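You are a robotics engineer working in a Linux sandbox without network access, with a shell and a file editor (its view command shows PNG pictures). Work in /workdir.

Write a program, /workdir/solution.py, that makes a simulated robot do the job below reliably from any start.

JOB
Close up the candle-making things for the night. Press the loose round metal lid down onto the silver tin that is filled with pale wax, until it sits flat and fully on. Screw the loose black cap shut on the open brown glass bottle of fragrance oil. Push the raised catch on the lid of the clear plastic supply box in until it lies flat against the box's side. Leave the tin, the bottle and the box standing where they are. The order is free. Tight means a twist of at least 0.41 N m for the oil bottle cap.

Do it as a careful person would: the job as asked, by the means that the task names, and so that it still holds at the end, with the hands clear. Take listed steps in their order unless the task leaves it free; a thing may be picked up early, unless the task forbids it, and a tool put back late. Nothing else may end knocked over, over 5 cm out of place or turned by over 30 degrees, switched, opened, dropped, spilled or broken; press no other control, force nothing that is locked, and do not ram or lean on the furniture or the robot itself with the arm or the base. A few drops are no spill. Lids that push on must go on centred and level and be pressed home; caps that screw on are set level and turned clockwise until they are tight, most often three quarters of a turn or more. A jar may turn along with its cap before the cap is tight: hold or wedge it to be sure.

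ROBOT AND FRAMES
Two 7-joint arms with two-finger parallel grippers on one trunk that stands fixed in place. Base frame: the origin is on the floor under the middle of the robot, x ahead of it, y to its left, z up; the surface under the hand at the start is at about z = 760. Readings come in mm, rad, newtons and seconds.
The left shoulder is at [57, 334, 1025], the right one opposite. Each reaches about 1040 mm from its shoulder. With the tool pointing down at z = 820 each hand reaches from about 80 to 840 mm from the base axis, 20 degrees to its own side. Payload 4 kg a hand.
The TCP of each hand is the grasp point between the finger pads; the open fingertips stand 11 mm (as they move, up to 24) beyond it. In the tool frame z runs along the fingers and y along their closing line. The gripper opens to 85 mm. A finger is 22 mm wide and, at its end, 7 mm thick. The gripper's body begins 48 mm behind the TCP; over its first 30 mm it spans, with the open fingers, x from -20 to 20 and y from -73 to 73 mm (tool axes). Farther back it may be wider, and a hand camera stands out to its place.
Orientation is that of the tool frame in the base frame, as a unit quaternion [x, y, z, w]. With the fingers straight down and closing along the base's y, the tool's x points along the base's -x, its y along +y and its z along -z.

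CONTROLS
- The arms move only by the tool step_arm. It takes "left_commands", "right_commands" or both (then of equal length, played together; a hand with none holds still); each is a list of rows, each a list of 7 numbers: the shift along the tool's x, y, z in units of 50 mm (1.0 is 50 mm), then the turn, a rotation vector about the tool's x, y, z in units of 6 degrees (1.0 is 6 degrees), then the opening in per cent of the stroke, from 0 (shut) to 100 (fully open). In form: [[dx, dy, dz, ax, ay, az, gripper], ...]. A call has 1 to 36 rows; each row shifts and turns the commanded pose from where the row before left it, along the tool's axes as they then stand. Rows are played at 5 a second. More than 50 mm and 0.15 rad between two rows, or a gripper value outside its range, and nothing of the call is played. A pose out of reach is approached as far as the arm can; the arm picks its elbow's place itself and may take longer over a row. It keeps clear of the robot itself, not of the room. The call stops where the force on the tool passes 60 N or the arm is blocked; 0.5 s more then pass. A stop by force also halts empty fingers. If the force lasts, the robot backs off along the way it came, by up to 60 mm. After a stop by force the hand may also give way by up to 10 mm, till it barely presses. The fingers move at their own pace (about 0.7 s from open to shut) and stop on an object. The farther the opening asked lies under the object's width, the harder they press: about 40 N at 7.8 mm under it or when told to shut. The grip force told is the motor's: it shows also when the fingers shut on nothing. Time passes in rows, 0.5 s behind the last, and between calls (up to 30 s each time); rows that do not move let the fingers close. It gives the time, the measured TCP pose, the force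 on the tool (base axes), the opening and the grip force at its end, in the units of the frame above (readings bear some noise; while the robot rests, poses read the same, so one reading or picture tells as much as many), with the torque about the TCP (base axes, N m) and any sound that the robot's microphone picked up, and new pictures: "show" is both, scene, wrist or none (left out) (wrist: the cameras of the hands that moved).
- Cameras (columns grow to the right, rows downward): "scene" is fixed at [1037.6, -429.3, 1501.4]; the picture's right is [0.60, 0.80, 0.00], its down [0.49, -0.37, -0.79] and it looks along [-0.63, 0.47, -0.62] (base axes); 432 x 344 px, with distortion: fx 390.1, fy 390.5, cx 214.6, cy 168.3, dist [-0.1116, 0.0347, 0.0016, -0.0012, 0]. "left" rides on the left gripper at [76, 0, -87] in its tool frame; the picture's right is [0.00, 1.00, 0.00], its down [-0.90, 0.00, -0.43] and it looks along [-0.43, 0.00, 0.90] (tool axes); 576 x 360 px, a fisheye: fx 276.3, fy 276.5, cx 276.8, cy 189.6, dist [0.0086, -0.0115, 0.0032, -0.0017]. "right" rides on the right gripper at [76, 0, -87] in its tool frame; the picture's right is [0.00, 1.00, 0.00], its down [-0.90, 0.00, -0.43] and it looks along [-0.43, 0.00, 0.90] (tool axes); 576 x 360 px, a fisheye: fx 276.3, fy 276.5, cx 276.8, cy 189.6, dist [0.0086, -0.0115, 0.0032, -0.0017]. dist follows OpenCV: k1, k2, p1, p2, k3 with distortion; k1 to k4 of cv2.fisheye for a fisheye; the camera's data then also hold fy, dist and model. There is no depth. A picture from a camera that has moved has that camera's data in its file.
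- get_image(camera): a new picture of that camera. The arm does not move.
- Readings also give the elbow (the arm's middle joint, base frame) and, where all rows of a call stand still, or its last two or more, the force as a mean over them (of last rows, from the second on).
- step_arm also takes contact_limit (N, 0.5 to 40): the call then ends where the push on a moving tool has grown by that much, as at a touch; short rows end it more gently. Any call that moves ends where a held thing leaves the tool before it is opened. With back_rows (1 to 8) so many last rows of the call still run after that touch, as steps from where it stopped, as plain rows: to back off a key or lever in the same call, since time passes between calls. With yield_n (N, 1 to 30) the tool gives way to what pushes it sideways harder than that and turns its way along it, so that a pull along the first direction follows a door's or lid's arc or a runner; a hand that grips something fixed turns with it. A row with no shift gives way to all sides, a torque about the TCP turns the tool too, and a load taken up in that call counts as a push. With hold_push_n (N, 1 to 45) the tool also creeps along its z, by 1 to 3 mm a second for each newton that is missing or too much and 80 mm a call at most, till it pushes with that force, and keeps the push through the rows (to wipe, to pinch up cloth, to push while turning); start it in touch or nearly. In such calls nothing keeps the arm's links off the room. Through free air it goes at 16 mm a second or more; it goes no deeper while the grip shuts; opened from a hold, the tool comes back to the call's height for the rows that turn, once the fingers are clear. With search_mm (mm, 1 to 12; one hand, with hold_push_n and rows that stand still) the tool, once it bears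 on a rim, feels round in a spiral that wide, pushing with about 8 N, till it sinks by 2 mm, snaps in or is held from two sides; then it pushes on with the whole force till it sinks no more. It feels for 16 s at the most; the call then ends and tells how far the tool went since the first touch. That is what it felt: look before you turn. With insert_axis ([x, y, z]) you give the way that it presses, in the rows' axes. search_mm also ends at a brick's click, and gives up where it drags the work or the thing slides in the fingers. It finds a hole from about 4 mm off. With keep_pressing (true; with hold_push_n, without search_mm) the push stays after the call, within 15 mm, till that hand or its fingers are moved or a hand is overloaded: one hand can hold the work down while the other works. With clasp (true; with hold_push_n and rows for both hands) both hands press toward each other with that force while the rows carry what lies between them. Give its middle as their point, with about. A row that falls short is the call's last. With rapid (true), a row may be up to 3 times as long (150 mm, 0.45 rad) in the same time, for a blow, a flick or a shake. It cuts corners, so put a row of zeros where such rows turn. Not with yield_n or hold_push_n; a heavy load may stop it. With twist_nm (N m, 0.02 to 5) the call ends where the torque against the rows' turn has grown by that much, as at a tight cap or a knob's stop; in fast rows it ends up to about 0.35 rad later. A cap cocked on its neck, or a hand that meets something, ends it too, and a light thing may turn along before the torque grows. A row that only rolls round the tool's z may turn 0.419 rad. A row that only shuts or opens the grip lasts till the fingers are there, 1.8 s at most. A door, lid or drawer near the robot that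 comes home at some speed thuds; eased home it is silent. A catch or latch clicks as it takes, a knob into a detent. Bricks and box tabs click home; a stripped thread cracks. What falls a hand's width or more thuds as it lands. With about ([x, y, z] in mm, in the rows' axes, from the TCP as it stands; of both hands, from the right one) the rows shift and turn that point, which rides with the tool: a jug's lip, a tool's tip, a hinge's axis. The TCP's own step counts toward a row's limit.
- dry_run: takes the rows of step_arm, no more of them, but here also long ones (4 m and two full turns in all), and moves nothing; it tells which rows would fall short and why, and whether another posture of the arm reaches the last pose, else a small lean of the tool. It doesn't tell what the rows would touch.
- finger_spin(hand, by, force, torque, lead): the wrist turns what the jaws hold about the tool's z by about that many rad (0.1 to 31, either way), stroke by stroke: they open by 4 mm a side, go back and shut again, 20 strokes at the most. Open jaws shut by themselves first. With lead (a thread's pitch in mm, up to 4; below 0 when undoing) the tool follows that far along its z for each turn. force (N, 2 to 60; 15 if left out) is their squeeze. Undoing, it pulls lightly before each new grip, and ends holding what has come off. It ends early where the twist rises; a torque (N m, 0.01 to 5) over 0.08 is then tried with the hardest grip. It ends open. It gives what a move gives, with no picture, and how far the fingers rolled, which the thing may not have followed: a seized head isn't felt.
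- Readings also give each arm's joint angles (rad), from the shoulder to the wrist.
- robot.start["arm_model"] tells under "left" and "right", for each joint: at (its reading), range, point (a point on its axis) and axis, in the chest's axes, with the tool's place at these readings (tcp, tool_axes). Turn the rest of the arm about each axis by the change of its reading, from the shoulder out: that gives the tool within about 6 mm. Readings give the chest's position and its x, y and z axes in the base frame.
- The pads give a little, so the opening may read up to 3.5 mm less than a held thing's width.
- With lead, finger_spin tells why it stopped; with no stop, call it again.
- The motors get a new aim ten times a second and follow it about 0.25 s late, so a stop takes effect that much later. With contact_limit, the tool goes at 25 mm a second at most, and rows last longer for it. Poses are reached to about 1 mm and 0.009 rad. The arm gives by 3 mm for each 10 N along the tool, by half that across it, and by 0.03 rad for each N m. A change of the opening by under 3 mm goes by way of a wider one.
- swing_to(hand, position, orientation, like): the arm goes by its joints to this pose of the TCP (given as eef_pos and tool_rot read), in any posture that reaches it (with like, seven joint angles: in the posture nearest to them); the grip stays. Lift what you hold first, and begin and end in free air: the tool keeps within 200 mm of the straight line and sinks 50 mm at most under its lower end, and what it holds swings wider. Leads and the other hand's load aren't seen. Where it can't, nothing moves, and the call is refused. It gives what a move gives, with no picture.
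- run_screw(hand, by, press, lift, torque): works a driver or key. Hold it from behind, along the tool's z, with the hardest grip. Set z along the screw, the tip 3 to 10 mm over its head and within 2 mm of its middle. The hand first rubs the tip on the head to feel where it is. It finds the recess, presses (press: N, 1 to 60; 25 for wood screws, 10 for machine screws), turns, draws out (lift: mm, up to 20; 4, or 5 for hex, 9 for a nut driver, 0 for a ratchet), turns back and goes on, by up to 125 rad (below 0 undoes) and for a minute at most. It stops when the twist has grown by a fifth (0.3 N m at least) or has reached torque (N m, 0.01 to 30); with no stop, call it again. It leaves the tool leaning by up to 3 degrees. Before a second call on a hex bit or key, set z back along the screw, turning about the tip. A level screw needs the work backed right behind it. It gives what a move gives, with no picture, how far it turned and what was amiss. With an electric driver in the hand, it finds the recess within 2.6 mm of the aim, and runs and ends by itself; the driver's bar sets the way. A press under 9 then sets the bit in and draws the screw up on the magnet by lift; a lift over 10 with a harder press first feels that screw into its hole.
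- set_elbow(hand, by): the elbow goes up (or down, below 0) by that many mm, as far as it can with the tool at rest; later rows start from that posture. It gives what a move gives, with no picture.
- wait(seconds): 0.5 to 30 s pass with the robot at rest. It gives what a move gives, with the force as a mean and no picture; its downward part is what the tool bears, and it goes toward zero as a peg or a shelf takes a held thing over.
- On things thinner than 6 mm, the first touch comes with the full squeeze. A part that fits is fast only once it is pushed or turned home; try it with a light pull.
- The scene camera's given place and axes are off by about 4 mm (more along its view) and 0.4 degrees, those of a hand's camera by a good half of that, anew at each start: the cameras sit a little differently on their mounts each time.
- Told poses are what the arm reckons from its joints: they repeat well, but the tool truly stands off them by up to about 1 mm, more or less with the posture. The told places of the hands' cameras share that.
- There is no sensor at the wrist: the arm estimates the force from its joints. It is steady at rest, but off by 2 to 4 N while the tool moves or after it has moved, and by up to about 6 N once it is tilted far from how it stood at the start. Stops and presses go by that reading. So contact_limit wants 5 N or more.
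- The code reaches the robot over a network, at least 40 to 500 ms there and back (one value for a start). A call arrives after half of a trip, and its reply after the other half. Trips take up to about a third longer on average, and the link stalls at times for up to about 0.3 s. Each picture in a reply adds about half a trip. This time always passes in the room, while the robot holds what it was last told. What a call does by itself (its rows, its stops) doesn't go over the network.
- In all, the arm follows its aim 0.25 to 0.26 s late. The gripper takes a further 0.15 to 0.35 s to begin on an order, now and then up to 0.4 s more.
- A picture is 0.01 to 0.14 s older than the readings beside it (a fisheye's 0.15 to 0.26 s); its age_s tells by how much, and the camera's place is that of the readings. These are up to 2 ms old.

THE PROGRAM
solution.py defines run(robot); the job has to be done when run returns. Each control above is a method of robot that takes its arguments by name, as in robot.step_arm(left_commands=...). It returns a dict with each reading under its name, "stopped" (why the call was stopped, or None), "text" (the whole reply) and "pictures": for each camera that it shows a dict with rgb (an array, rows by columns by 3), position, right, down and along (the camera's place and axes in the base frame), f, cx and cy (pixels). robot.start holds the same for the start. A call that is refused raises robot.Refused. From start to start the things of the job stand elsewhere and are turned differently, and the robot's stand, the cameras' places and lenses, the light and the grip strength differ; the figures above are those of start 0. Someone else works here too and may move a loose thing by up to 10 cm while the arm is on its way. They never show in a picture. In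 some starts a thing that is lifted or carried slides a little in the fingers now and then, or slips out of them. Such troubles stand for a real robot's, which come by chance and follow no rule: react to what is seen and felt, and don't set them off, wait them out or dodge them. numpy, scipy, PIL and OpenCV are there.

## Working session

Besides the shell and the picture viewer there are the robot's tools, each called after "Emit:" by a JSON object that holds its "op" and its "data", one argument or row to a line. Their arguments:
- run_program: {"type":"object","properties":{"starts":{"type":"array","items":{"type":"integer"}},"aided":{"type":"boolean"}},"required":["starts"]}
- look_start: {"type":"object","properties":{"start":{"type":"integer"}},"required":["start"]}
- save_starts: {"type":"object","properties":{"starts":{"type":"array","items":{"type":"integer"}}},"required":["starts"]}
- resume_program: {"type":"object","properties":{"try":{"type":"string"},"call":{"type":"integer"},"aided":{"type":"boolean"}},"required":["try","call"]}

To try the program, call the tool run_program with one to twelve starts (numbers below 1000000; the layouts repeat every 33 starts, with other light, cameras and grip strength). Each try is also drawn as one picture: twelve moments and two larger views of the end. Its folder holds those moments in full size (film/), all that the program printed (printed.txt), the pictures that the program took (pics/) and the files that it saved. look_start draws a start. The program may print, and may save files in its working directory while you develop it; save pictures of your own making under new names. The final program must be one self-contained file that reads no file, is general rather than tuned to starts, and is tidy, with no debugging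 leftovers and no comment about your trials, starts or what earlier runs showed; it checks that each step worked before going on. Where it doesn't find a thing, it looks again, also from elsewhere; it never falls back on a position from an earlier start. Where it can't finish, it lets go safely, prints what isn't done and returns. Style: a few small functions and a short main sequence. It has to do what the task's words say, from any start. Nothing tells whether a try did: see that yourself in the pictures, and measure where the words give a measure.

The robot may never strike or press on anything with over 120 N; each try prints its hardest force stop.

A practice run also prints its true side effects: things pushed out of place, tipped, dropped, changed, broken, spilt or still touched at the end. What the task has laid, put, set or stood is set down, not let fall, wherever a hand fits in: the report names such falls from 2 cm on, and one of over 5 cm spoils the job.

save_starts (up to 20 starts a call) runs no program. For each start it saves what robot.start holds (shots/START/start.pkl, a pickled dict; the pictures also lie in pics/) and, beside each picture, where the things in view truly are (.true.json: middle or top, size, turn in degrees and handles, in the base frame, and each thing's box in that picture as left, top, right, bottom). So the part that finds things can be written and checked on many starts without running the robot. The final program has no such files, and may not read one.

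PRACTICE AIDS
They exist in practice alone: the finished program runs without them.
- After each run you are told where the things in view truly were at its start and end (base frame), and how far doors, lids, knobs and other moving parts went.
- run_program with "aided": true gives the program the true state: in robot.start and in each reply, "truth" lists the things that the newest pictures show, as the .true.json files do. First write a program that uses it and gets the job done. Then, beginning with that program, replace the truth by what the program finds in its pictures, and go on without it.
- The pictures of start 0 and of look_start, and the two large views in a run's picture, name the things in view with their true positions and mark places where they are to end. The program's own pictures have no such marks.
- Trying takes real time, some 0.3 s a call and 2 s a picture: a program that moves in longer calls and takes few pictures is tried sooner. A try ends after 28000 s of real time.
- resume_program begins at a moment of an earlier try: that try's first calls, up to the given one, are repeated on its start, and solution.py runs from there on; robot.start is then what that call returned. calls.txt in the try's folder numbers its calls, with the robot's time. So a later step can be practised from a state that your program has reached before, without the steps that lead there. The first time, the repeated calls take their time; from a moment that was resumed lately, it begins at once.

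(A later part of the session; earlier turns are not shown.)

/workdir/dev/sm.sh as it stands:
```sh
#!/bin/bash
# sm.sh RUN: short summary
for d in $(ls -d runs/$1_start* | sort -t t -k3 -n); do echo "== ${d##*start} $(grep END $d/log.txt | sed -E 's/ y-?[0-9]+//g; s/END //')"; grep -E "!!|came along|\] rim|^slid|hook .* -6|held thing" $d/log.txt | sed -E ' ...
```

Emit:
{"op": "run_program", "data": {
  "starts": [118,119,120,121,122,123,124,125,126,127,128,129],
  "aided": true
}}

```text
start 118: the program ran to its end; ended at 497 s after 296 calls; force stops 0; side effects: none; picture: runs/038_start118/film.png
truly, at the start (base frame, mm): lavender tin candle middle [790.0, 66.0, 782.0], turned -4.0 degrees; fragrance oil bottle middle [760.0, -89.0, 800.0], turned -17.0 degrees; supply box catch middle [698.0, -270.0, 813.0], turned to 80.0 degrees (shut 0.0, open 80.0); tin lid middle [680.0, 150.0, 766.0], turned -90.0 degrees; oil bottle cap middle [680.0, -20.0, 766.0], turned -90.0 degrees
truly, at the end (base frame, mm): lavender tin candle middle [802.0, 62.0, 782.0], turned -3.0 degrees; fragrance oil bottle middle [760.0, -89.0, 800.0], turned -15.0 degrees; supply box catch middle [708.0, -272.0, 804.0], turned to -0.0 degrees (shut 0.0, open 80.0); dye bottle middle [742.0, -322.0, 805.0], turned -175.0 degrees; dye bottle cap middle [744.0, -340.0, 805.0], turned -175.0 degrees; dye bottle cap middle [741.0, -268.0, 805.0], turned -177.0 degrees; dye bottle middle [740.0, -250.0, 805.0], turned -177.0 degrees; supply box lid middle [774.0, -270.0, 829.0], turned to -0.0 degrees (shut 0.0, open 115.0); dye bottle middle [734.0, -328.0, 774.0], turned 4.0 degrees; dye bottle cap middle [731.0, -284.0, 774.0], turned -177.0 degrees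; dye bottle cap middle [735.0, -345.0, 774.0], turned 4.0 degrees; dye bottle middle [730.0, -267.0, 774.0], turned -177.0 degrees; long tealight wick middle [741.0, -199.0, 810.0], turned -89.0 degrees; long tealight wick middle [777.0, -310.0, 810.0], turned -89.0 degrees; dye bottle cap middle [737.0, -223.0, 774.0], turned 173.0 degrees; lift-out tray middle [774.0, -270.0, 804.0], turned -89.0 degrees
truly, parts that move: supply box catch turns from 0 (shut) to 80 (open) degrees: 80 at the start, -0 to 80 on the way, -0 at the end; supply box lid turns from 0 (shut) to 115 (open) degrees: -0 at the start, -0 to -0 on the way, -0 at the end

start 119: the program ran to its end; ended at 477 s after 293 calls; force stops 0; side effects: none; picture: runs/038_start119/film.png
truly, at the start (base frame, mm): lavender tin candle middle [716.0, 150.0, 782.0], turned -167.0 degrees; fragrance oil bottle middle [627.0, -65.0, 800.0], turned -10.0 degrees; supply box catch middle [698.0, -170.0, 813.0], turned to 80.0 degrees (shut 0.0, open 80.0); tin lid middle [680.0, 250.0, 766.0], turned -90.0 degrees; dye bottle middle [738.0, -222.0, 805.0], turned -176.0 degrees; dye bottle cap middle [737.0, -167.0, 805.0], turned -178.0 degrees; dye bottle cap middle [739.0, -239.0, 805.0], turned -176.0 degrees; oil bottle cap middle [680.0, 80.0, 766.0], turned -90.0 degrees; dye bottle middle [737.0, -150.0, 805.0], turned -178.0 degrees; supply box lid middle [769.0, -170.0, 829.0], turned to -0.0 degrees (shut 0.0, open 115.0); dye bottle cap middle [727.0, -183.0, 774.0], turned -178.0 degrees; dye bottle middle [729.0, -227.0, 774.0], turned 3.0 degrees; dye bottle middle [727.0, -166.0, 774.0], turned -178.0 degrees; long tealight wick middle [738.0, -98.0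, 810.0], turned -90.0 degrees; dye bottle cap middle [730.0, -244.0, 774.0], turned 3.0 degrees; long tealight wick middle [772.0, -210.0, 810.0], turned -90.0 degrees
truly, at the end (base frame, mm): lavender tin candle middle [721.0, 150.0, 782.0], turned -169.0 degrees; fragrance oil bottle middle [628.0, -64.0, 800.0], turned -21.0 degrees; supply box catch middle [707.0, -171.0, 804.0], turned to -0.0 degrees (shut 0.0, open 80.0); oil bottle cap middle [628.0, -64.0, 837.0], turned -109.0 degrees; dye bottle cap middle [742.0, -239.0, 805.0], turned -175.0 degrees; dye bottle middle [741.0, -222.0, 805.0], turned -175.0 degrees; dye bottle cap middle [734.0, -244.0, 774.0], turned 4.0 degrees; dye bottle middle [733.0, -227.0, 774.0], turned 4.0 degrees; tin lid middle [721.0, 150.0, 800.0], turned -79.0 degrees; dye bottle cap middle [740.0, -167.0, 805.0], turned -177.0 degrees; dye bottle cap middle [730.0, -184.0, 774.0], turned -177.0 degrees; supply box lid middle [772.0, -170.0, 829.0], turned to -0.0 degrees (shut 0.0, open 115.0); dye bottle middle [739.0, -150.0, 805.0], turned -177.0 degrees; dye bottle cap middle [761.0, -248.0, 774.0], turned 3.0 degrees; long tealight wick middle [775.0, -210.0, 810.0], turned -89.0 degrees; dye bottle middle [760.0, -231.0, 774.0], turned 3.0 degrees
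truly, parts that move: supply box catch turns from 0 (shut) to 80 (open) degrees: 80 at the start, -0 to 80 on the way, -0 at the end; supply box lid turns from 0 (shut) to 115 (open) degrees: -0 at the start, -0 to -0 on the way, -0 at the end

start 120: the program ran to its end; ended at 506 s after 308 calls; force stops 0; side effects: frosted candle was pushed out of place; picture: runs/038_start120/film.png
truly, at the start (base frame, mm): lavender tin candle middle [715.0, 297.0, 782.0], turned -98.0 degrees; fragrance oil bottle middle [758.0, 95.0, 800.0], turned -133.0 degrees; supply box catch middle [648.0, -220.0, 813.0], turned to 80.0 degrees (shut 0.0, open 80.0); long tealight wick middle [688.0, -148.0, 810.0], turned -90.0 degrees; dye bottle middle [687.0, -200.0, 805.0], turned -178.0 degrees; dye bottle cap middle [687.0, -217.0, 805.0], turned -178.0 degrees; supply box lid middle [719.0, -220.0, 829.0], turned to -0.0 degrees (shut 0.0, open 115.0); oil bottle cap middle [630.0, 30.0, 766.0], turned -90.0 degrees; dye bottle middle [687.0, -155.0, 774.0], turned 172.0 degrees; dye bottle cap middle [684.0, -172.0, 774.0], turned 172.0 degrees; dye bottle middle [677.0, -216.0, 774.0], turned -178.0 degrees; dye bottle middle [688.0, -272.0, 805.0], turned -176.0 degrees; dye bottle middle [729.0, -181.0, 805.0], turned 12.0 degrees; dye bottle cap middle [732.0, -198.0, 805.0], turned 12.0 degrees; dye bottle cap middle [689.0, -289.0, 805.0], turned -176.0 degrees; lift-out tray middle [720.0, -220.0, 804.0], turned -90.0 degrees
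truly, at the end (base frame, mm): lavender tin candle middle [796.0, 290.0, 782.0], turned -19.0 degrees; fragrance oil bottle middle [758.0, 94.0, 800.0], turned -134.0 degrees; supply box catch middle [656.0, -222.0, 804.0], turned to -0.0 degrees (shut 0.0, open 80.0); dye bottle cap middle [692.0, -290.0, 805.0], turned -176.0 degrees; dye bottle middle [691.0, -273.0, 805.0], turned -176.0 degrees; dye bottle cap middle [690.0, -218.0, 805.0], turned -178.0 degrees; dye bottle cap middle [683.0, -295.0, 774.0], turned 4.0 degrees; dye bottle middle [682.0, -278.0, 774.0], turned 4.0 degrees; supply box lid middle [722.0, -221.0, 829.0], turned to -0.0 degrees (shut 0.0, open 115.0); dye bottle middle [689.0, -201.0, 805.0], turned -178.0 degrees; dye bottle cap middle [680.0, -234.0, 774.0], turned -178.0 degrees; long tealight wick middle [725.0, -261.0, 810.0], turned -90.0 degrees; dye bottle middle [679.0, -217.0, 774.0], turned -178.0 degrees; dye bottle cap middle [711.0, -299.0, 774.0], turned 3.0 degrees; dye bottle middle [710.0, -282.0, 774.0], turned 3.0 degrees; lift-out tray middle [723.0, -221.0, 804.0], turned -90.0 degrees
truly, parts that move: supply box catch turns from 0 (shut) to 80 (open) degrees: 80 at the start, -0 to 80 on the way, -0 at the end; supply box lid turns from 0 (shut) to 115 (open) degrees: -0 at the start, -0 to -0 on the way, -0 at the end
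Trouble with pressing the lid on the tin: the fingers missed the tin

start 121: the program ran to its end; ended at 753 s after 436 calls; force stops 0; side effects: none; picture: runs/038_start121/film.png
truly, at the start (base frame, mm): lavender tin candle middle [765.0, 165.0, 782.0], turned 130.0 degrees; fragrance oil bottle middle [573.0, -85.0, 800.0], turned 68.0 degrees; supply box catch middle [648.0, -170.0, 813.0], turned to 80.0 degrees (shut 0.0, open 80.0); dye bottle cap middle [687.0, -167.0, 805.0], turned -178.0 degrees; dye bottle middle [688.0, -222.0, 805.0], turned -176.0 degrees; dye bottle middle [687.0, -150.0, 805.0], turned -178.0 degrees; supply box lid middle [719.0, -170.0, 829.0], turned to -0.0 degrees (shut 0.0, open 115.0); dye bottle cap middle [689.0, -239.0, 805.0], turned -176.0 degrees; long tealight wick middle [688.0, -98.0, 810.0], turned -90.0 degrees; dye bottle middle [677.0, -166.0, 774.0], turned -178.0 degrees; dye bottle middle [679.0, -227.0, 774.0], turned 3.0 degrees; dye bottle cap middle [680.0, -244.0, 774.0], turned 3.0 degrees; long tealight wick middle [722.0, -210.0, 810.0], turned -90.0 degrees; lift-out tray middle [720.0, -170.0, 804.0], turned -90.0 degrees; dye bottle cap middle [684.0, -122.0, 774.0], turned 172.0 degrees; dye bottle middle [729.0, -131.0, 805.0], turned 12.0 degrees
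truly, at the end (base frame, mm): lavender tin candle middle [852.0, 117.0, 782.0], turned 133.0 degrees; fragrance oil bottle middle [573.0, -82.0, 800.0], turned 58.0 degrees; supply box catch middle [658.0, -171.0, 804.0], turned to -0.0 degrees (shut 0.0, open 80.0); oil bottle cap middle [573.0, -82.0, 837.0], turned -13.0 degrees; dye bottle cap middle [693.0, -240.0, 805.0], turned -176.0 degrees; dye bottle middle [692.0, -223.0, 805.0], turned -176.0 degrees; dye bottle cap middle [684.0, -245.0, 774.0], turned 4.0 degrees; dye bottle middle [683.0, -228.0, 774.0], turned 3.0 degrees; dye bottle cap middle [691.0, -168.0, 805.0], turned -178.0 degrees; supply box lid middle [723.0, -171.0, 829.0], turned to -0.0 degrees (shut 0.0, open 115.0); dye bottle cap middle [712.0, -249.0, 774.0], turned 2.0 degrees; long tealight wick middle [726.0, -211.0, 810.0], turned -90.0 degrees; dye bottle cap middle [681.0, -184.0, 774.0], turned -178.0 degrees; dye bottle middle [690.0, -151.0, 805.0], turned -178.0 degrees; dye bottle middle [711.0, -232.0, 774.0], turned 2.0 degrees; dye bottle middle [680.0, -167.0, 774.0], turned -178.0 degrees
truly, parts that move: supply box catch turns from 0 (shut) to 80 (open) degrees: 80 at the start, -0 to 80 on the way, -0 at the end; supply box lid turns from 0 (shut) to 115 (open) degrees: -0 at the start, -0 to -0 on the way, -0 at the end
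Trouble with pressing the lid on the tin: the fingers missed the tin
Trouble with screwing the cap on the bottle: the left hand was stopped: stopped in row 7 (left hand): the held thing left the tool; the commanded pose is now the measured one
Trouble with screwing the cap on the bottle: the cap would not go on the bottle
Trouble with screwing the cap on the bottle: the left hand was stopped: stopped in row 6 (left hand): the held thing left the tool; the commanded pose is now the measured one

start 122: the program ran to its end; ended at 508 s after 283 calls; force stops 0; side effects: none; picture: runs/038_start122/film.png
truly, at the start (base frame, mm): lavender tin candle middle [719.0, 301.0, 782.0], turned -178.0 degrees; fragrance oil bottle middle [735.0, 138.0, 800.0], turned -4.0 degrees; supply box catch middle [648.0, -170.0, 813.0], turned to 80.0 degrees (shut 0.0, open 80.0); dye bottle cap middle [687.0, -167.0, 805.0], turned -178.0 degrees; dye bottle middle [687.0, -150.0, 805.0], turned -178.0 degrees; dye bottle middle [688.0, -222.0, 805.0], turned -176.0 degrees; dye bottle cap middle [689.0, -239.0, 805.0], turned -176.0 degrees; supply box lid middle [719.0, -170.0, 829.0], turned to -0.0 degrees (shut 0.0, open 115.0); long tealight wick middle [688.0, -98.0, 810.0], turned -90.0 degrees; dye bottle middle [677.0, -166.0, 774.0], turned -178.0 degrees; dye bottle cap middle [677.0, -183.0, 774.0], turned -178.0 degrees; dye bottle middle [679.0, -227.0, 774.0], turned 3.0 degrees; dye bottle cap middle [680.0, -244.0, 774.0], turned 3.0 degrees; dye bottle cap middle [684.0, -122.0, 774.0], turned 172.0 degrees; long tealight wick middle [722.0, -210.0, 810.0], turned -90.0 degrees; lift-out tray middle [720.0, -170.0, 804.0], turned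 -90.0 degrees
truly, at the end (base frame, mm): lavender tin candle middle [726.0, 300.0, 782.0], turned -177.0 degrees; fragrance oil bottle middle [736.0, 137.0, 800.0], turned -8.0 degrees; supply box catch middle [658.0, -172.0, 804.0], turned to -0.0 degrees (shut 0.0, open 80.0); dye bottle cap middle [694.0, -239.0, 805.0], turned -175.0 degrees; dye bottle middle [692.0, -222.0, 805.0], turned -175.0 degrees; dye bottle cap middle [685.0, -245.0, 774.0], turned 4.0 degrees; tin lid middle [726.0, 300.0, 800.0], turned -88.0 degrees; dye bottle middle [684.0, -228.0, 774.0], turned 4.0 degrees; dye bottle cap middle [691.0, -168.0, 805.0], turned -177.0 degrees; supply box lid middle [723.0, -170.0, 829.0], turned to -0.0 degrees (shut 0.0, open 115.0); dye bottle cap middle [712.0, -248.0, 774.0], turned 3.0 degrees; dye bottle cap middle [681.0, -184.0, 774.0], turned -177.0 degrees; long tealight wick middle [726.0, -210.0, 810.0], turned -89.0 degrees; dye bottle middle [690.0, -150.0, 805.0], turned -177.0 degrees; dye bottle middle [712.0, -231.0, 774.0], turned 3.0 degrees; dye bottle middle [680.0, -167.0, 774.0], turned -177.0 degrees
truly, parts that move: supply box catch turns from 0 (shut) to 80 (open) degrees: 80 at the start, -0 to 80 on the way, -0 at the end; supply box lid turns from 0 (shut) to 115 (open) degrees: -0 at the start, -0 to -0 on the way, -0 at the end

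start 123: the program ran to its end; ended at 483 s after 298 calls; force stops 0; side effects: none; picture: runs/038_start123/film.png
truly, at the start (base frame, mm): lavender tin candle middle [773.0, 334.0, 782.0], turned 115.0 degrees; fragrance oil bottle middle [682.0, 25.0, 800.0], turned 85.0 degrees; supply box catch middle [648.0, -170.0, 813.0], turned to 80.0 degrees (shut 0.0, open 80.0); dye bottle cap middle [687.0, -167.0, 805.0], turned -178.0 degrees; dye bottle middle [687.0, -149.0, 805.0], turned -178.0 degrees; dye bottle middle [688.0, -221.0, 805.0], turned -176.0 degrees; supply box lid middle [719.0, -170.0, 829.0], turned to -0.0 degrees (shut 0.0, open 115.0); dye bottle cap middle [689.0, -239.0, 805.0], turned -176.0 degrees; dye bottle middle [677.0, -165.0, 774.0], turned -178.0 degrees; dye bottle cap middle [677.0, -183.0, 774.0], turned -178.0 degrees; dye bottle middle [679.0, -226.0, 774.0], turned 3.0 degrees; dye bottle cap middle [684.0, -122.0, 774.0], turned 172.0 degrees; lift-out tray middle [720.0, -170.0, 804.0], turned -90.0 degrees; dye bottle middle [729.0, -131.0, 805.0], turned 12.0 degrees; dye bottle middle [687.0, -105.0, 774.0], turned 172.0 degrees; dye bottle cap middle [732.0, -148.0, 805.0], turned 12.0 degrees
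truly, at the end (base frame, mm): lavender tin candle middle [784.0, 333.0, 782.0], turned 116.0 degrees; fragrance oil bottle middle [683.0, 26.0, 800.0], turned 86.0 degrees; supply box catch middle [659.0, -172.0, 804.0], turned to -0.0 degrees (shut 0.0, open 80.0); dye bottle cap middle [694.0, -240.0, 805.0], turned -176.0 degrees; dye bottle middle [693.0, -223.0, 805.0], turned -175.0 degrees; dye bottle cap middle [685.0, -245.0, 774.0], turned 4.0 degrees; dye bottle middle [684.0, -228.0, 774.0], turned 4.0 degrees; dye bottle cap middle [692.0, -168.0, 805.0], turned -177.0 degrees; supply box lid middle [724.0, -171.0, 829.0], turned to -0.0 degrees (shut 0.0, open 115.0); dye bottle cap middle [713.0, -249.0, 774.0], turned 3.0 degrees; long tealight wick middle [727.0, -211.0, 810.0], turned -89.0 degrees; dye bottle cap middle [682.0, -184.0, 774.0], turned -177.0 degrees; dye bottle middle [691.0, -151.0, 805.0], turned -177.0 degrees; dye bottle middle [681.0, -167.0, 774.0], turned -177.0 degrees; long tealight wick middle [755.0, -233.0, 810.0], turned -89.0 degrees; lift-out tray middle [725.0, -171.0, 804.0], turned -89.0 degrees
truly, parts that move: supply box catch turns from 0 (shut) to 80 (open) degrees: 80 at the start, -0 to 80 on the way, -0 at the end; supply box lid turns from 0 (shut) to 115 (open) degrees: -0 at the start, -0 to -0 on the way, -0 at the end

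start 124: the program ran to its end; ended at 497 s after 316 calls; force stops 0; side effects: none; picture: runs/038_start124/film.png
truly, at the start (base frame, mm): lavender tin candle middle [730.0, 218.0, 782.0], turned -44.0 degrees; fragrance oil bottle middle [601.0, 117.0, 800.0], turned -102.0 degrees; supply box catch middle [648.0, -220.0, 813.0], turned to 80.0 degrees (shut 0.0, open 80.0); tin lid middle [630.0, 200.0, 766.0], turned -90.0 degrees; oil bottle cap middle [630.0, 30.0, 766.0], turned -90.0 degrees; dye bottle middle [687.0, -200.0, 805.0], turned -178.0 degrees; dye bottle cap middle [687.0, -217.0, 805.0], turned -178.0 degrees; long tealight wick middle [688.0, -148.0, 810.0], turned -90.0 degrees; supply box lid middle [719.0, -220.0, 829.0], turned to -0.0 degrees (shut 0.0, open 115.0); dye bottle middle [688.0, -272.0, 805.0], turned -176.0 degrees; dye bottle cap middle [689.0, -289.0, 805.0], turned -176.0 degrees; dye bottle middle [677.0, -216.0, 774.0], turned -178.0 degrees; dye bottle cap middle [677.0, -233.0, 774.0], turned -178.0 degrees; dye bottle cap middle [684.0, -172.0, 774.0], turned 172.0 degrees; dye bottle middle [687.0, -155.0, 774.0], turned 172.0 degrees; dye bottle middle [679.0, -277.0, 774.0], turned 3.0 degrees
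truly, at the end (base frame, mm): lavender tin candle middle [758.0, 133.0, 782.0], turned -46.0 degrees; fragrance oil bottle middle [601.0, 119.0, 800.0], turned -117.0 degrees; supply box catch middle [659.0, -222.0, 804.0], turned to -0.0 degrees (shut 0.0, open 80.0); oil bottle cap middle [601.0, 119.0, 837.0], turned -104.0 degrees; dye bottle cap middle [695.0, -290.0, 805.0], turned -175.0 degrees; dye bottle middle [694.0, -273.0, 805.0], turned -175.0 degrees; dye bottle cap middle [692.0, -218.0, 805.0], turned -177.0 degrees; dye bottle cap middle [686.0, -295.0, 774.0], turned 4.0 degrees; dye bottle middle [685.0, -278.0, 774.0], turned 4.0 degrees; supply box lid middle [724.0, -221.0, 829.0], turned to -0.0 degrees (shut 0.0, open 115.0); dye bottle middle [691.0, -201.0, 805.0], turned -177.0 degrees; dye bottle cap middle [682.0, -234.0, 774.0], turned -177.0 degrees; long tealight wick middle [727.0, -261.0, 810.0], turned -89.0 degrees; dye bottle middle [681.0, -217.0, 774.0], turned -177.0 degrees; dye bottle cap middle [714.0, -299.0, 774.0], turned 3.0 degrees; dye bottle middle [713.0, -282.0, 774.0], turned 3.0 degrees
truly, parts that move: supply box catch turns from 0 (shut) to 80 (open) degrees: 80 at the start, -0 to 80 on the way, -0 at the end; supply box lid turns from 0 (shut) to 115 (open) degrees: -0 at the start, -0 to -0 on the way, -0 at the end
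Trouble with pressing the lid on the tin: the fingers missed the tin

start 125: the program ran to its end; ended at 433 s after 281 calls; force stops 0; side effects: none; picture: runs/038_start125/film.png
truly, at the start (base frame, mm): lavender tin candle middle [776.0, 337.0, 782.0], turned -60.0 degrees; fragrance oil bottle middle [692.0, -21.0, 800.0], turned -30.0 degrees; supply box catch middle [648.0, -170.0, 813.0], turned to 80.0 degrees (shut 0.0, open 80.0); tin lid middle [630.0, 250.0, 766.0], turned -90.0 degrees; dye bottle cap middle [687.0, -167.0, 805.0], turned -178.0 degrees; dye bottle middle [687.0, -150.0, 805.0], turned -178.0 degrees; dye bottle middle [688.0, -222.0, 805.0], turned -176.0 degrees; supply box lid middle [719.0, -170.0, 829.0], turned to -0.0 degrees (shut 0.0, open 115.0); dye bottle cap middle [689.0, -239.0, 805.0], turned -176.0 degrees; long tealight wick middle [688.0, -98.0, 810.0], turned -90.0 degrees; dye bottle middle [677.0, -166.0, 774.0], turned -178.0 degrees; dye bottle middle [679.0, -227.0, 774.0], turned 3.0 degrees; oil bottle cap middle [630.0, 80.0, 766.0], turned -90.0 degrees; dye bottle cap middle [684.0, -122.0, 774.0], turned 172.0 degrees; dye bottle cap middle [680.0, -244.0, 774.0], turned 3.0 degrees; dye bottle middle [687.0, -105.0, 774.0], turned 172.0 degrees
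truly, at the end (base frame, mm): lavender tin candle middle [784.0, 337.0, 782.0], turned -61.0 degrees; fragrance oil bottle middle [694.0, -21.0, 800.0], turned -31.0 degrees; supply box catch middle [657.0, -172.0, 804.0], turned to -0.0 degrees (shut 0.0, open 80.0); dye bottle cap middle [693.0, -240.0, 805.0], turned -175.0 degrees; dye bottle middle [692.0, -223.0, 805.0], turned -175.0 degrees; dye bottle cap middle [685.0, -245.0, 774.0], turned 5.0 degrees; dye bottle middle [683.0, -228.0, 774.0], turned 5.0 degrees; dye bottle cap middle [690.0, -168.0, 805.0], turned -176.0 degrees; supply box lid middle [722.0, -170.0, 829.0], turned to -0.0 degrees (shut 0.0, open 115.0); dye bottle cap middle [680.0, -184.0, 774.0], turned -176.0 degrees; dye bottle cap middle [712.0, -248.0, 774.0], turned 4.0 degrees; dye bottle middle [689.0, -151.0, 805.0], turned -176.0 degrees; long tealight wick middle [726.0, -210.0, 810.0], turned -88.0 degrees; dye bottle middle [711.0, -231.0, 774.0], turned 4.0 degrees; dye bottle middle [679.0, -167.0, 774.0], turned -176.0 degrees; long tealight wick middle [754.0, -231.0, 810.0], turned -88.0 degrees
truly, parts that move: supply box catch turns from 0 (shut) to 80 (open) degrees: 80 at the start, -0 to 80 on the way, -0 at the end; supply box lid turns from 0 (shut) to 115 (open) degrees: -0 at the start, -0 to -0 on the way, -0 at the end

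start 126: the program ran to its end; ended at 637 s after 452 calls; force stops 0; side effects: none; picture: runs/038_start126/film.png
truly, at the start (base frame, mm): lavender tin candle middle [774.0, 306.0, 782.0], turned 167.0 degrees; fragrance oil bottle middle [745.0, 56.0, 800.0], turned -15.0 degrees; supply box catch middle [648.0, -220.0, 813.0], turned to 80.0 degrees (shut 0.0, open 80.0); long tealight wick middle [688.0, -148.0, 810.0], turned -90.0 degrees; dye bottle middle [687.0, -200.0, 805.0], turned -178.0 degrees; dye bottle cap middle [687.0, -217.0, 805.0], turned -178.0 degrees; supply box lid middle [719.0, -220.0, 829.0], turned to -0.0 degrees (shut 0.0, open 115.0); dye bottle cap middle [684.0, -172.0, 774.0], turned 172.0 degrees; dye bottle middle [677.0, -216.0, 774.0], turned -178.0 degrees; dye bottle middle [688.0, -272.0, 805.0], turned -176.0 degrees; dye bottle middle [687.0, -155.0, 774.0], turned 172.0 degrees; oil bottle cap middle [630.0, 30.0, 766.0], turned -90.0 degrees; dye bottle middle [729.0, -181.0, 805.0], turned 12.0 degrees; dye bottle cap middle [689.0, -289.0, 805.0], turned -176.0 degrees; dye bottle cap middle [732.0, -198.0, 805.0], turned 12.0 degrees; dye bottle middle [679.0, -277.0, 774.0], turned 3.0 degrees
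truly, at the end (base frame, mm): lavender tin candle middle [785.0, 304.0, 782.0], turned 166.0 degrees; fragrance oil bottle middle [746.0, 56.0, 800.0], turned -15.0 degrees; supply box catch middle [658.0, -222.0, 804.0], turned to -0.0 degrees (shut 0.0, open 80.0); dye bottle cap middle [694.0, -290.0, 805.0], turned -175.0 degrees; dye bottle middle [692.0, -273.0, 805.0], turned -175.0 degrees; dye bottle cap middle [691.0, -218.0, 805.0], turned -177.0 degrees; dye bottle cap middle [685.0, -295.0, 774.0], turned 4.0 degrees; dye bottle middle [684.0, -278.0, 774.0], turned 4.0 degrees; supply box lid middle [723.0, -221.0, 829.0], turned to -0.0 degrees (shut 0.0, open 115.0); dye bottle middle [690.0, -201.0, 805.0], turned -177.0 degrees; dye bottle cap middle [681.0, -234.0, 774.0], turned -177.0 degrees; long tealight wick middle [726.0, -261.0, 810.0], turned -89.0 degrees; dye bottle middle [680.0, -217.0, 774.0], turned -177.0 degrees; dye bottle cap middle [712.0, -299.0, 774.0], turned 3.0 degrees; dye bottle middle [711.0, -282.0, 774.0], turned 3.0 degrees; lift-out tray middle [724.0, -221.0, 804.0], turned -89.0 degrees
truly, parts that move: supply box catch turns from 0 (shut) to 80 (open) degrees: 80 at the start, -0 to 80 on the way, -0 at the end; supply box lid turns from 0 (shut) to 115 (open) degrees: -0 at the start, -0 to -0 on the way, -0 at the end
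Trouble with screwing the cap on the bottle: the left hand was stopped: stopped in row 1 (left hand): the held thing left the tool; the commanded pose is now the measured one
Trouble with screwing the cap on the bottle: the cap would not go on the bottle
Trouble with screwing the cap on the bottle: the cap would not go on the bottle
Trouble with screwing the cap on the bottle: the cap would not go on the bottle
Trouble with screwing the cap on the bottle: the cap would not go on the bottle
Not done: screwing the cap on the bottle

start 127: the program ran to its end; ended at 544 s after 301 calls; force stops 0; side effects: none; picture: runs/038_start127/film.png
truly, at the start (base frame, mm): lavender tin candle middle [716.0, 232.0, 782.0], turned 84.0 degrees; fragrance oil bottle middle [591.0, 40.0, 800.0], turned -57.0 degrees; supply box catch middle [648.0, -270.0, 813.0], turned to 80.0 degrees (shut 0.0, open 80.0); tin lid middle [630.0, 150.0, 766.0], turned -90.0 degrees; oil bottle cap middle [630.0, -20.0, 766.0], turned -90.0 degrees; dye bottle middle [687.0, -250.0, 805.0], turned -178.0 degrees; dye bottle cap middle [687.0, -267.0, 805.0], turned -178.0 degrees; supply box lid middle [719.0, -270.0, 829.0], turned to -0.0 degrees (shut 0.0, open 115.0); dye bottle middle [688.0, -322.0, 805.0], turned -176.0 degrees; long tealight wick middle [688.0, -198.0, 810.0], turned -90.0 degrees; dye bottle cap middle [689.0, -339.0, 805.0], turned -176.0 degrees; dye bottle middle [677.0, -266.0, 774.0], turned -178.0 degrees; dye bottle cap middle [677.0, -283.0, 774.0], turned -178.0 degrees; dye bottle cap middle [684.0, -222.0, 774.0], turned 172.0 degrees; dye bottle middle [729.0, -231.0, 805.0], turned 12.0 degrees; dye bottle middle [679.0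, -327.0, 774.0], turned 3.0 degrees
truly, at the end (base frame, mm): lavender tin candle middle [764.0, 192.0, 782.0], turned 86.0 degrees; fragrance oil bottle middle [591.0, 40.0, 800.0], turned -56.0 degrees; supply box catch middle [658.0, -272.0, 804.0], turned to -0.0 degrees (shut 0.0, open 80.0); dye bottle middle [693.0, -323.0, 805.0], turned -175.0 degrees; dye bottle cap middle [695.0, -340.0, 805.0], turned -175.0 degrees; dye bottle cap middle [692.0, -268.0, 805.0], turned -176.0 degrees; dye bottle middle [691.0, -251.0, 805.0], turned -176.0 degrees; supply box lid middle [724.0, -270.0, 829.0], turned to -0.0 degrees (shut 0.0, open 115.0); dye bottle middle [685.0, -328.0, 774.0], turned 5.0 degrees; dye bottle cap middle [682.0, -284.0, 774.0], turned -176.0 degrees; dye bottle cap middle [686.0, -345.0, 774.0], turned 5.0 degrees; dye bottle middle [681.0, -267.0, 774.0], turned -176.0 degrees; long tealight wick middle [690.0, -199.0, 810.0], turned -88.0 degrees; long tealight wick middle [727.0, -310.0, 810.0], turned -88.0 degrees; lift-out tray middle [724.0, -270.0, 804.0], turned -88.0 degrees; dye bottle cap middle [688.0, -224.0, 774.0], turned 174.0 degrees
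truly, parts that move: supply box catch turns from 0 (shut) to 80 (open) degrees: 80 at the start, -0 to 80 on the way, -0 at the end; supply box lid turns from 0 (shut) to 115 (open) degrees: -0 at the start, -0 to -0 on the way, -0 at the end
Trouble with pressing the lid on the tin: the fingers missed the tin

start 128: the program ran to its end; ended at 605 s after 368 calls; force stops 0; side effects: none; picture: runs/038_start128/film.png
truly, at the start (base frame, mm): lavender tin candle middle [831.0, 289.0, 782.0], turned 86.0 degrees; fragrance oil bottle middle [680.0, 20.0, 800.0], turned -165.0 degrees; supply box catch middle [698.0, -170.0, 813.0], turned to 80.0 degrees (shut 0.0, open 80.0); dye bottle middle [738.0, -222.0, 805.0], turned -176.0 degrees; dye bottle cap middle [739.0, -239.0, 805.0], turned -176.0 degrees; dye bottle cap middle [737.0, -167.0, 805.0], turned -178.0 degrees; dye bottle middle [737.0, -150.0, 805.0], turned -178.0 degrees; supply box lid middle [769.0, -170.0, 829.0], turned to -0.0 degrees (shut 0.0, open 115.0); dye bottle middle [729.0, -227.0, 774.0], turned 3.0 degrees; dye bottle middle [727.0, -166.0, 774.0], turned -178.0 degrees; dye bottle cap middle [730.0, -244.0, 774.0], turned 3.0 degrees; long tealight wick middle [738.0, -98.0, 810.0], turned -90.0 degrees; long tealight wick middle [772.0, -210.0, 810.0], turned -90.0 degrees; lift-out tray middle [770.0, -170.0, 804.0], turned -90.0 degrees; dye bottle cap middle [734.0, -122.0, 774.0], turned 172.0 degrees; dye bottle middle [757.0, -231.0, 774.0], turned 2.0 degrees
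truly, at the end (base frame, mm): lavender tin candle middle [856.0, 346.0, 782.0], turned 88.0 degrees; fragrance oil bottle middle [683.0, 20.0, 800.0], turned -163.0 degrees; supply box catch middle [709.0, -172.0, 804.0], turned to -0.0 degrees (shut 0.0, open 80.0); dye bottle cap middle [746.0, -239.0, 805.0], turned -175.0 degrees; dye bottle middle [744.0, -222.0, 805.0], turned -175.0 degrees; dye bottle cap middle [737.0, -245.0, 774.0], turned 4.0 degrees; dye bottle middle [736.0, -228.0, 774.0], turned 4.0 degrees; dye bottle cap middle [743.0, -168.0, 805.0], turned -177.0 degrees; dye bottle cap middle [733.0, -184.0, 774.0], turned -177.0 degrees; supply box lid middle [775.0, -170.0, 829.0], turned to -0.0 degrees (shut 0.0, open 115.0); dye bottle middle [742.0, -150.0, 805.0], turned -177.0 degrees; dye bottle cap middle [764.0, -248.0, 774.0], turned 3.0 degrees; long tealight wick middle [778.0, -210.0, 810.0], turned -89.0 degrees; dye bottle middle [732.0, -167.0, 774.0], turned -177.0 degrees; dye bottle middle [764.0, -231.0, 774.0], turned 3.0 degrees; lift-out tray middle [775.0, -170.0, 804.0], turned -89.0 degrees
truly, parts that move: supply box catch turns from 0 (shut) to 80 (open) degrees: 80 at the start, -0 to 80 on the way, -0 at the end; supply box lid turns from 0 (shut) to 115 (open) degrees: -0 at the start, -0 to -0 on the way, -0 at the end
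Trouble with pressing the lid on the tin: the fingers missed the tin
Trouble with pressing the lid on the tin: the left hand was stopped: stopped in row 8 (left hand): the held thing left the tool; the commanded pose is now the measured one

start 129: the program ran to its end; ended at 502 s after 294 calls; force stops 0; side effects: none; picture: runs/038_start129/film.png
truly, at the start (base frame, mm): lavender tin candle middle [821.0, 356.0, 782.0], turned 118.0 degrees; fragrance oil bottle middle [610.0, -28.0, 800.0], turned -61.0 degrees; supply box catch middle [698.0, -170.0, 813.0], turned to 80.0 degrees (shut 0.0, open 80.0); dye bottle middle [737.0, -150.0, 805.0], turned -178.0 degrees; dye bottle cap middle [737.0, -167.0, 805.0], turned -178.0 degrees; dye bottle middle [738.0, -222.0, 805.0], turned -176.0 degrees; long tealight wick middle [738.0, -98.0, 810.0], turned -90.0 degrees; dye bottle cap middle [739.0, -239.0, 805.0], turned -176.0 degrees; supply box lid middle [769.0, -170.0, 829.0], turned to -0.0 degrees (shut 0.0, open 115.0); dye bottle middle [727.0, -166.0, 774.0], turned -178.0 degrees; dye bottle cap middle [727.0, -183.0, 774.0], turned -178.0 degrees; dye bottle middle [729.0, -227.0, 774.0], turned 3.0 degrees; dye bottle cap middle [734.0, -122.0, 774.0], turned 172.0 degrees; dye bottle cap middle [730.0, -244.0, 774.0], turned 3.0 degrees; dye bottle middle [737.0, -105.0, 774.0], turned 172.0 degrees; lift-out tray middle [770.0, -170.0, 804.0], turned -90.0 degrees
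truly, at the end (base frame, mm): lavender tin candle middle [834.0, 357.0, 782.0], turned 118.0 degrees; fragrance oil bottle middle [611.0, -28.0, 800.0], turned -60.0 degrees; supply box catch middle [707.0, -171.0, 804.0], turned to -0.0 degrees (shut 0.0, open 80.0); dye bottle cap middle [743.0, -239.0, 805.0], turned -175.0 degrees; dye bottle middle [742.0, -222.0, 805.0], turned -175.0 degrees; dye bottle cap middle [734.0, -245.0, 774.0], turned 4.0 degrees; oil bottle cap middle [611.0, -28.0, 837.0], turned -95.0 degrees; dye bottle middle [733.0, -228.0, 774.0], turned 4.0 degrees; dye bottle cap middle [740.0, -168.0, 805.0], turned -177.0 degrees; dye bottle cap middle [731.0, -184.0, 774.0], turned -177.0 degrees; supply box lid middle [772.0, -170.0, 829.0], turned to -0.0 degrees (shut 0.0, open 115.0); dye bottle middle [740.0, -150.0, 805.0], turned -177.0 degrees; dye bottle cap middle [762.0, -248.0, 774.0], turned 3.0 degrees; long tealight wick middle [776.0, -210.0, 810.0], turned -89.0 degrees; dye bottle middle [761.0, -231.0, 774.0], turned 3.0 degrees; dye bottle middle [730.0, -167.0, 774.0], turned -177.0 degrees
truly, parts that move: supply box catch turns from 0 (shut) to 80 (open) degrees: 80 at the start, -0 to 80 on the way, -0 at the end; supply box lid turns from 0 (shut) to 115 (open) degrees: -0 at the start, -0 to -0 on the way, -0 at the end
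```

```bash
cd /workdir; bash dev/sm.sh 038; echo; head -30 runs/038_start120/log.txt | cut -c1-190 | grep -v stroke; grep -E "facing|hook|first touch|heights" runs/038_start120/log.txt | cut -c1-150
```

```text
== 118 lid [802, 62, 800] t0; candle [802, 62, 782] t0; cap [760, -89, 837] t0; bottle [760, -89, 800] t0; catch [710, -272, 812] a-0.0 t 496.9
== 119 lid [721, 150, 800] t0; candle [721, 150, 782] t0; cap [628, -64, 837] t0; bottle [628, -64, 800] t0; catch [709, -171, 812] a-0.0 t 476.9
[60] hook 1 2 rim 0.9 slid 5.0 sunk 7.5  lid [719, 150, 803] y-79 t2; candle [719, 150, 782] y-168 t0
== 120 lid [796, 290, 800] t0; candle [796, 290, 782] t0; cap [758, 94, 837] t0; bottle [758, 94, 800] t0; catch [659, -222, 812] a-0.0 t 505.2
!! Trouble with pressing the lid on the tin: the fingers missed the tin
== 121 lid [852, 117, 800] t0; candle [852, 117, 782] t0; cap [573, -82, 837] t0; bottle [573, -82, 800] t0; catch [660, -171, 812] a-0.0 t 752.5
!! Trouble with pressing the lid on the tin: the fingers missed the tin
   >> [48] stopped in row 7 (left hand): the held thing left the tool; the commanded pose is now the measured one
!! Trouble with screwing the cap on the bottle: the left hand was stopped: stopped in row 7 (left hand): the held thing left the tool; the commanded p
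!! Trouble with screwing the cap on the bottle: the cap would not go on the bottle
   >> [267] stopped in row 6 (left hand): the held thing left the tool; the commanded pose is now the measured one
!! Trouble with screwing the cap on the bottle: the left hand was stopped: stopped in row 6 (left hand): the held thing left the tool; the commanded p
== 122 lid [726, 300, 800] t0; candle [726, 300, 782] t0; cap [736, 137, 837] t0; bottle [736, 137, 800] t0; catch [660, -172, 812] a-0.0 t 507.6
== 123 lid [784, 333, 800] t0; candle [784, 333, 782] t0; cap [683, 26, 837] t0; bottle [683, 26, 800] t0; catch [661, -172, 812] a-0.0 t 482.2
== 124 lid [758, 133, 800] t0; candle [758, 133, 782] t0; cap [601, 119, 837] t0; bottle [601, 119, 800] t0; catch [661, -222, 812] a-0.0 t 496.3
!! Trouble with pressing the lid on the tin: the fingers missed the tin
== 125 lid [784, 337, 800] t0; candle [784, 337, 782] t0; cap [694, -21, 837] t0; bottle [694, -21, 800] t0; catch [659, -172, 812] a-0.0 t 432.9
== 126 lid [785, 304, 800] t0; candle [785, 304, 782] t0; cap [594, 31, 766] t180; bottle [746, 56, 800] t0; catch [660, -222, 812] a-0.0 t 637.2
   >> [110] stopped in row 1 (left hand): the held thing left the tool; the commanded pose is now the measured one
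!! Trouble with screwing the cap on the bottle: the left hand was stopped: stopped in row 1 (left hand): the held thing left the tool; the commanded p
!! Trouble with screwing the cap on the bottle: the cap would not go on the bottle
!! Trouble with screwing the cap on the bottle: the cap would not go on the bottle
!! Trouble with screwing the cap on the bottle: the cap would not go on the bottle
!! Trouble with screwing the cap on the bottle: the cap would not go on the bottle
!! Not done: screwing the cap on the bottle
== 127 lid [764, 192, 800] t0; candle [764, 192, 782] t0; cap [591, 40, 837] t0; bottle [591, 40, 800] t0; catch [661, -272, 812] a-0.0 t 543.8
!! Trouble with pressing the lid on the tin: the fingers missed the tin
== 128 lid [856, 346, 800] t0; candle [856, 346, 782] t0; cap [683, 20, 837] t0; bottle [683, 20, 800] t0; catch [711, -172, 812] a-0.0 t 604.5
!! Trouble with pressing the lid on the tin: the fingers missed the tin
[273] rim 8.3 slid -0.6  lid [848, 356, 810] y-62 t0; candle [849, 344, 782] y90 t0
   >> [275] stopped in row 8 (left hand): the held thing left the tool; the commanded pose is now the measured one
!! Trouble with pressing the lid on the tin: the left hand was stopped: stopped in row 8 (left hand): the held thing left the tool; the commanded pose
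== 129 lid [834, 357, 800] t0; candle [834, 357, 782] t0; cap [611, -28, 837] t0; bottle [611, -28, 800] t0; catch [709, -171, 812] a-0.0 t 501.6

survey | tin 0.91/0.40 e0 | box 0.85/0.43 e3 | bottle 0.85/0.31 e3 | lid 0.60/0.24 e2 | cap 0.99/0.46 e0
tin lid by left 20
   [16] fit tin 360 0.48 moved [-0.6  0.4  0. ] err [-0.6  0.4  0. ]
!! Trouble with pressing the lid on the tin: the fingers missed the tin
survey | tin 0.90/0.42 e1 | box 0.81/0.42 e1 | bottle 0.86/0.34 e3 | lid 0.63/0.25 e1 | cap 0.99/0.44 e0
bottle cap by left 20
   [43] fit bottle cap 360 0.80 moved [1.2 0.4 0. ] err [0.7 0.4 0. ]
[49] gripped 29.6  
   [52] fit oil bottle 360 0.95 moved [ 3.4 -0.2  0. ] err [0.9 0.8 0. ]
   [52] fit bottle cap 282 0.96 moved [-0.8  0.5  2.4] err [ 0.6  1.  -0.5]
   [55] fit oil bottle 151 0.96 moved [-0.6  0.1  0. ] err [0.2 0.9 0. ]
[58] sunk 5.7 True  lid [630, 200, 766] y-90 t0; candle [789, 290, 782] y-18 t0; cap [759, 94, 840] y-81 t0; bottle [759, 94, 800] y-133 t0; catch [656, -220, 812] a80.0
holder cost 28.1
hold by right 45 -45 32 45
   [63] fit oil bottle 360 0.93 moved [ 0.4 -0.9  0. ] err [1.2 0.9 0. ]
   ahead [-1.39 -1.19]
idle [-0.11 -0.19 -0.11 -0.1  -0.16 -0.18]
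survey | tin 0.92/0.41 e1 | box 0.83/0.42 e1 | bottle 0.80/0.31 e2 | lid 0.62/0.24 e1 | cap 0.49/0.38 e183
   [199] fit supply box 0 0.98 moved [ 0.4 -0.5 -0.4] err [-0.6 -1.  -0.4]
box held left [  4.7 -60.3  40. ]
[205] box top -0.2  
[207] down [-1.5 -0.1  0.4] 
[247] facing tin [63.6, 62.0, 63.6] -3 -> -3.5  lid [630, 200, 766] y-90 t0; candle [789, 291, 782] y-18 t0; cap [758, 94, 837] y-76 t0; bottle [758, 
   facing: was 0.5 is 0.5
[264] facing tin lid [70.4, 69.2, 70.8] -13 -> -14.3  lid [630, 200, 766] y-90 t0; candle [789, 291, 782] y-18 t0; cap [758, 94, 837] y-76 t0; bottle 
   facing: was -0.7 is -0.7
[280] hook 1 2 rim -0.6 slid 1.1 sunk 6.7  lid [793, 290, 803] y-79 t2; candle [793, 290, 782] y-19 t0; cap [758, 94, 837] y-76 t0; bottle [758, 94, 8
[289] first touch 1.2  
[305] heights left 14 [-0.1 -0.2  0.   0.1]  lid [796, 290, 800] y-79 t0; candle [796, 290, 782] y-19 t0; cap [758, 94, 837] y-76 t0; bottle [758, 94,
```

```bash
cd /workdir && for s in 121 126; do echo == $s; sed -n '/bottle cap by/,$p' runs/038_start$s/log.txt | grep -vE "stroke|idle|box|tin lid|fit tin|facing" | sed -E 's/lid \[[^;]*; //; s/candle \[[^;]*; //; s/; catch.*//' | cut -c1-150 | head -48; done
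```

```text
== 121
bottle cap by left 20
   [40] fit bottle cap 360 0.83 moved [-0.4 -0.5  0. ] err [-0.9  2.   0. ]
[46] gripped 29.5  
   >> [48] heard: thud
   >> [48] stopped in row 7 (left hand): the held thing left the tool; the commanded pose is now the measured one
!! Trouble with screwing the cap on the bottle: the left hand was stopped: stopped in row 7 (left hand): the held thing left the tool; the commanded p
[73] down [-0.1 -0.1 -0.8] 
[74] pushed [11.6 -1.  -0.1] 
   tab -0.01
[131] gripped 68.8  
[143] hook 1 2 rim 6.4 slid 0.4 sunk 7.0  cap [608, 59, 766] y163 t180; bottle [573, -85, 800] y68 t0
[152] first touch 2.8  
   >> [153] heard: snap
[168] heights left 26 [1.5 1.5 1.4 1.5]  bottle [573, -85, 800] y68 t0
bottle cap by left 20
   [184] fit bottle cap 360 0.87 moved [ 0.  -0.5  0. ] err [0.5 2.  0. ]
[190] gripped 29.5  
   [193] fit oil bottle 360 0.97 moved [ 0.9 -1.3  0. ] err [0.4 1.2 0. ]
   [193] fit bottle cap 282 0.95 moved [0.2 0.  3.9] err [0.1 1.2 1.2]
   [196] fit oil bottle 151 0.98 moved [-0.2  0.1  0. ] err [0.1 1.3 0. ]
[199] sunk -1.0 True  cap [574, -86, 846] y150 t180; bottle [573, -85, 800] y68 t0
   [202] fit oil bottle 360 0.97 moved [ 0.1 -0.3  0. ] err [0.5 0.8 0. ]
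   [202] fit bottle cap 282 0.95 moved [ 0.4 -0.2  3.4] err [0.  0.9 1.4]
   [205] fit oil bottle 151 0.98 moved [-0.5  0.5  0. ] err [-0.   1.3  0. ]
[208] sunk -1.0 True  cap [573, -86, 846] y150 t180; bottle [573, -85, 800] y68 t0
   [211] fit oil bottle 360 0.97 moved [0.1 0.1 0. ] err [0.6 0.9 0. ]
   [211] fit bottle cap 282 0.96 moved [ 0.4 -0.1  2.4] err [-0.3  1.  -0.4]
   [214] fit oil bottle 151 0.98 moved [-0.4 -0.1  0. ] err [0.3 0.8 0. ]
[217] sunk -1.0 True  cap [574, -85, 846] y150 t180; bottle [573, -85, 800] y68 t0
   [220] fit oil bottle 360 0.97 moved [-0.4 -0.1  0. ] err [0.3 0.8 0. ]
   [220] fit bottle cap 282 0.95 moved [ 0.4 -0.2  2.4] err [-0.5  0.6  0. ]
   [223] fit oil bottle 151 0.98 moved [-0.4  0.   0. ] err [-0.1  0.8  0. ]
[229] sunk -0.9 True  cap [573, -85, 846] y150 t180; bottle [573, -85, 800] y68 t0
   [232] fit oil bottle 360 0.97 moved [0.1 0.2 0. ] err [0.4 1.  0. ]
   [232] fit bottle cap 282 0.95 moved [ 0.2 -0.2  4.4] err [-0.7  1.   1.4]
   [235] fit oil bottle 151 0.98 moved [-0.1  0.   0. ] err [0.3 1.  0. ]
[238] sunk -1.1 True  cap [574, -85, 846] y151 t180; bottle [573, -85, 800] y68 t0
!! Trouble with screwing the cap on the bottle: the cap would not go on the bottle
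bottle cap by left 20
   [260] fit bottle cap 360 0.89 moved [ 1.1 -0.6  0. ] err [0.1 2.4 0. ]
[266] gripped 29.5  
   >> [267] stopped in row 6 (left hand): the held thing left the tool; the commanded pose is now the measured one
!! Trouble with screwing the cap on the bottle: the left hand was stopped: stopped in row 6 (left hand): the held thing left the tool; the commanded p
bottle cap by left 20
   [284] fit bottle cap 360 0.84 moved [-1.  -0.1  0. ] err [0.  1.9 0. ]
[290] gripped 29.5  
   [293] fit oil bottle 360 0.97 moved [ 1.2 -1.5  0. ] err [0.7 1.  0. ]
   [293] fit bottle cap 282 0.96 moved [0.4 0.1 4.6] err [-0.2  0.3  1.5]
== 126
bottle cap by left 20
   [102] fit bottle cap 360 0.87 moved [-0.4  1.2  0. ] err [ 0.6 -0.3  0. ]
[108] gripped 29.7  
   >> [110] stopped in row 1 (left hand): the held thing left the tool; the commanded pose is now the measured one
!! Trouble with screwing the cap on the bottle: the left hand was stopped: stopped in row 1 (left hand): the held thing left the tool; the commanded p
[136] down [-0.8  0.8  0. ] 
[137] pushed [11.4 -0.2  0. ] 
   tab -0.01
bottle cap by left 20
   [163] fit bottle cap 360 0.89 moved [1.1 0.2 0. ] err [0.6 0.2 0. ]
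[169] gripped 29.7  
   [172] fit oil bottle 360 0.97 moved [4.5 1.1 0. ] err [1.5 0.6 0. ]
   [172] fit bottle cap 282 0.97 moved [1.  0.1 3.7] err [0.4 0.  0.6]
   [175] fit oil bottle 151 0.99 moved [-0.8 -0.5  0. ] err [0.8 0.1 0. ]
[178] sunk -0.2 True  cap [746, 56, 846] y-60 t179; bottle [745, 56, 800] y-15 t0
   [181] fit oil bottle 360 0.98 moved [-0.8 -1.   0. ] err [ 0.8 -0.4  0. ]
   [181] fit bottle cap 282 0.97 moved [0.8 0.1 4.2] err [0.6 0.2 0.7]
   [184] fit oil bottle 151 0.99 moved [0.2 0.5 0. ] err [1.  0.1 0. ]
[187] sunk -0.1 True  cap [746, 54, 846] y-60 t180; bottle [745, 56, 800] y-15 t0
   [190] fit oil bottle 360 0.98 moved [ 0.2 -0.4  0. ] err [ 1.  -0.7  0. ]
   [190] fit bottle cap 282 0.96 moved [ 0.9 -0.1  4. ] err [1.2 0.4 0.8]
   [193] fit oil bottle 151 0.99 moved [-0.1  0.8  0. ] err [0.9 0.  0. ]
[197] sunk -0.2 True  cap [746, 55, 846] y-60 t180; bottle [745, 56, 800] y-15 t0
   [200] fit oil bottle 360 0.98 moved [-0.2  0.2  0. ] err [ 0.8 -0.5  0. ]
   [200] fit bottle cap 282 0.98 moved [ 0.4 -0.1  5.4] err [0.9 0.4 1.3]
   [203] fit oil bottle 151 0.99 moved [-0.2  0.6  0. ] err [0.5 0.1 0. ]
[208] sunk 0.2 True  cap [745, 55, 846] y-39 t179; bottle [745, 56, 800] y-15 t0
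   [211] fit oil bottle 360 0.98 moved [0. 0. 0.] err [ 0.8 -0.5  0. ]
   [211] fit bottle cap 282 0.98 moved [-0.2  0.2  5.2] err [ 0.9 -0.   1.7]
   [214] fit oil bottle 151 0.99 moved [-0.2  0.9  0. ] err [0.5 0.4 0. ]
[217] sunk 0.1 True  cap [746, 56, 846] y-49 t178; bottle [745, 56, 800] y-15 t0
!! Trouble with screwing the cap on the bottle: the cap would not go on the bottle
bottle cap by left 20
   [240] fit bottle cap 360 0.91 moved [-0.2  0.6  0. ] err [ 0.3 -0.4 -1. ]
[246] gripped 29.1  
   [249] fit oil bottle 360 0.98 moved [ 2.2 -0.4  0. ] err [ 0.7 -0.9  0. ]
   [249] fit bottle cap 282 0.97 moved [-1.   0.3  1.8] err [ 0.5  0.3 -0.8]
   [252] fit oil bottle 151 0.99 moved [-0.5  1.1  0. ] err [0.3 0.3 0. ]
[256] sunk -0.3 True  cap [746, 55, 846] y-50 t180; bottle [745, 56, 800] y-15 t0
   [259] fit oil bottle 360 0.98 moved [0.5 1.  0. ] err [1.2 0.1 0. ]
   [259] fit bottle cap 282 0.98 moved [-0.2  0.3  5.7] err [1.1 0.5 1.6]
   [262] fit oil bottle 151 0.99 moved [0.5 0.  0. ] err [1.7 0.1 0. ]
[266] sunk 0.8 True  cap [746, 56, 846] y-49 t179; bottle [745, 56, 800] y-15 t0
   [269] fit oil bottle 360 0.98 moved [-0.5 -0.5  0. ] err [ 0.7 -0.4  0. ]
   [269] fit bottle cap 282 0.99 moved [-0.9  0.5  5.7] err [0.8 0.4 1.3]
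   [272] fit oil bottle 151 0.99 moved [0.  0.2 0. ] err [ 0.7 -0.1  0. ]
[275] sunk 0.3 True  cap [746, 55, 847] y-48 t175; bottle [745, 56, 800] y-15 t0
   [278] fit oil bottle 360 0.98 moved [0.4 0.  0. ] err [ 1.1 -0.4  0. ]
```

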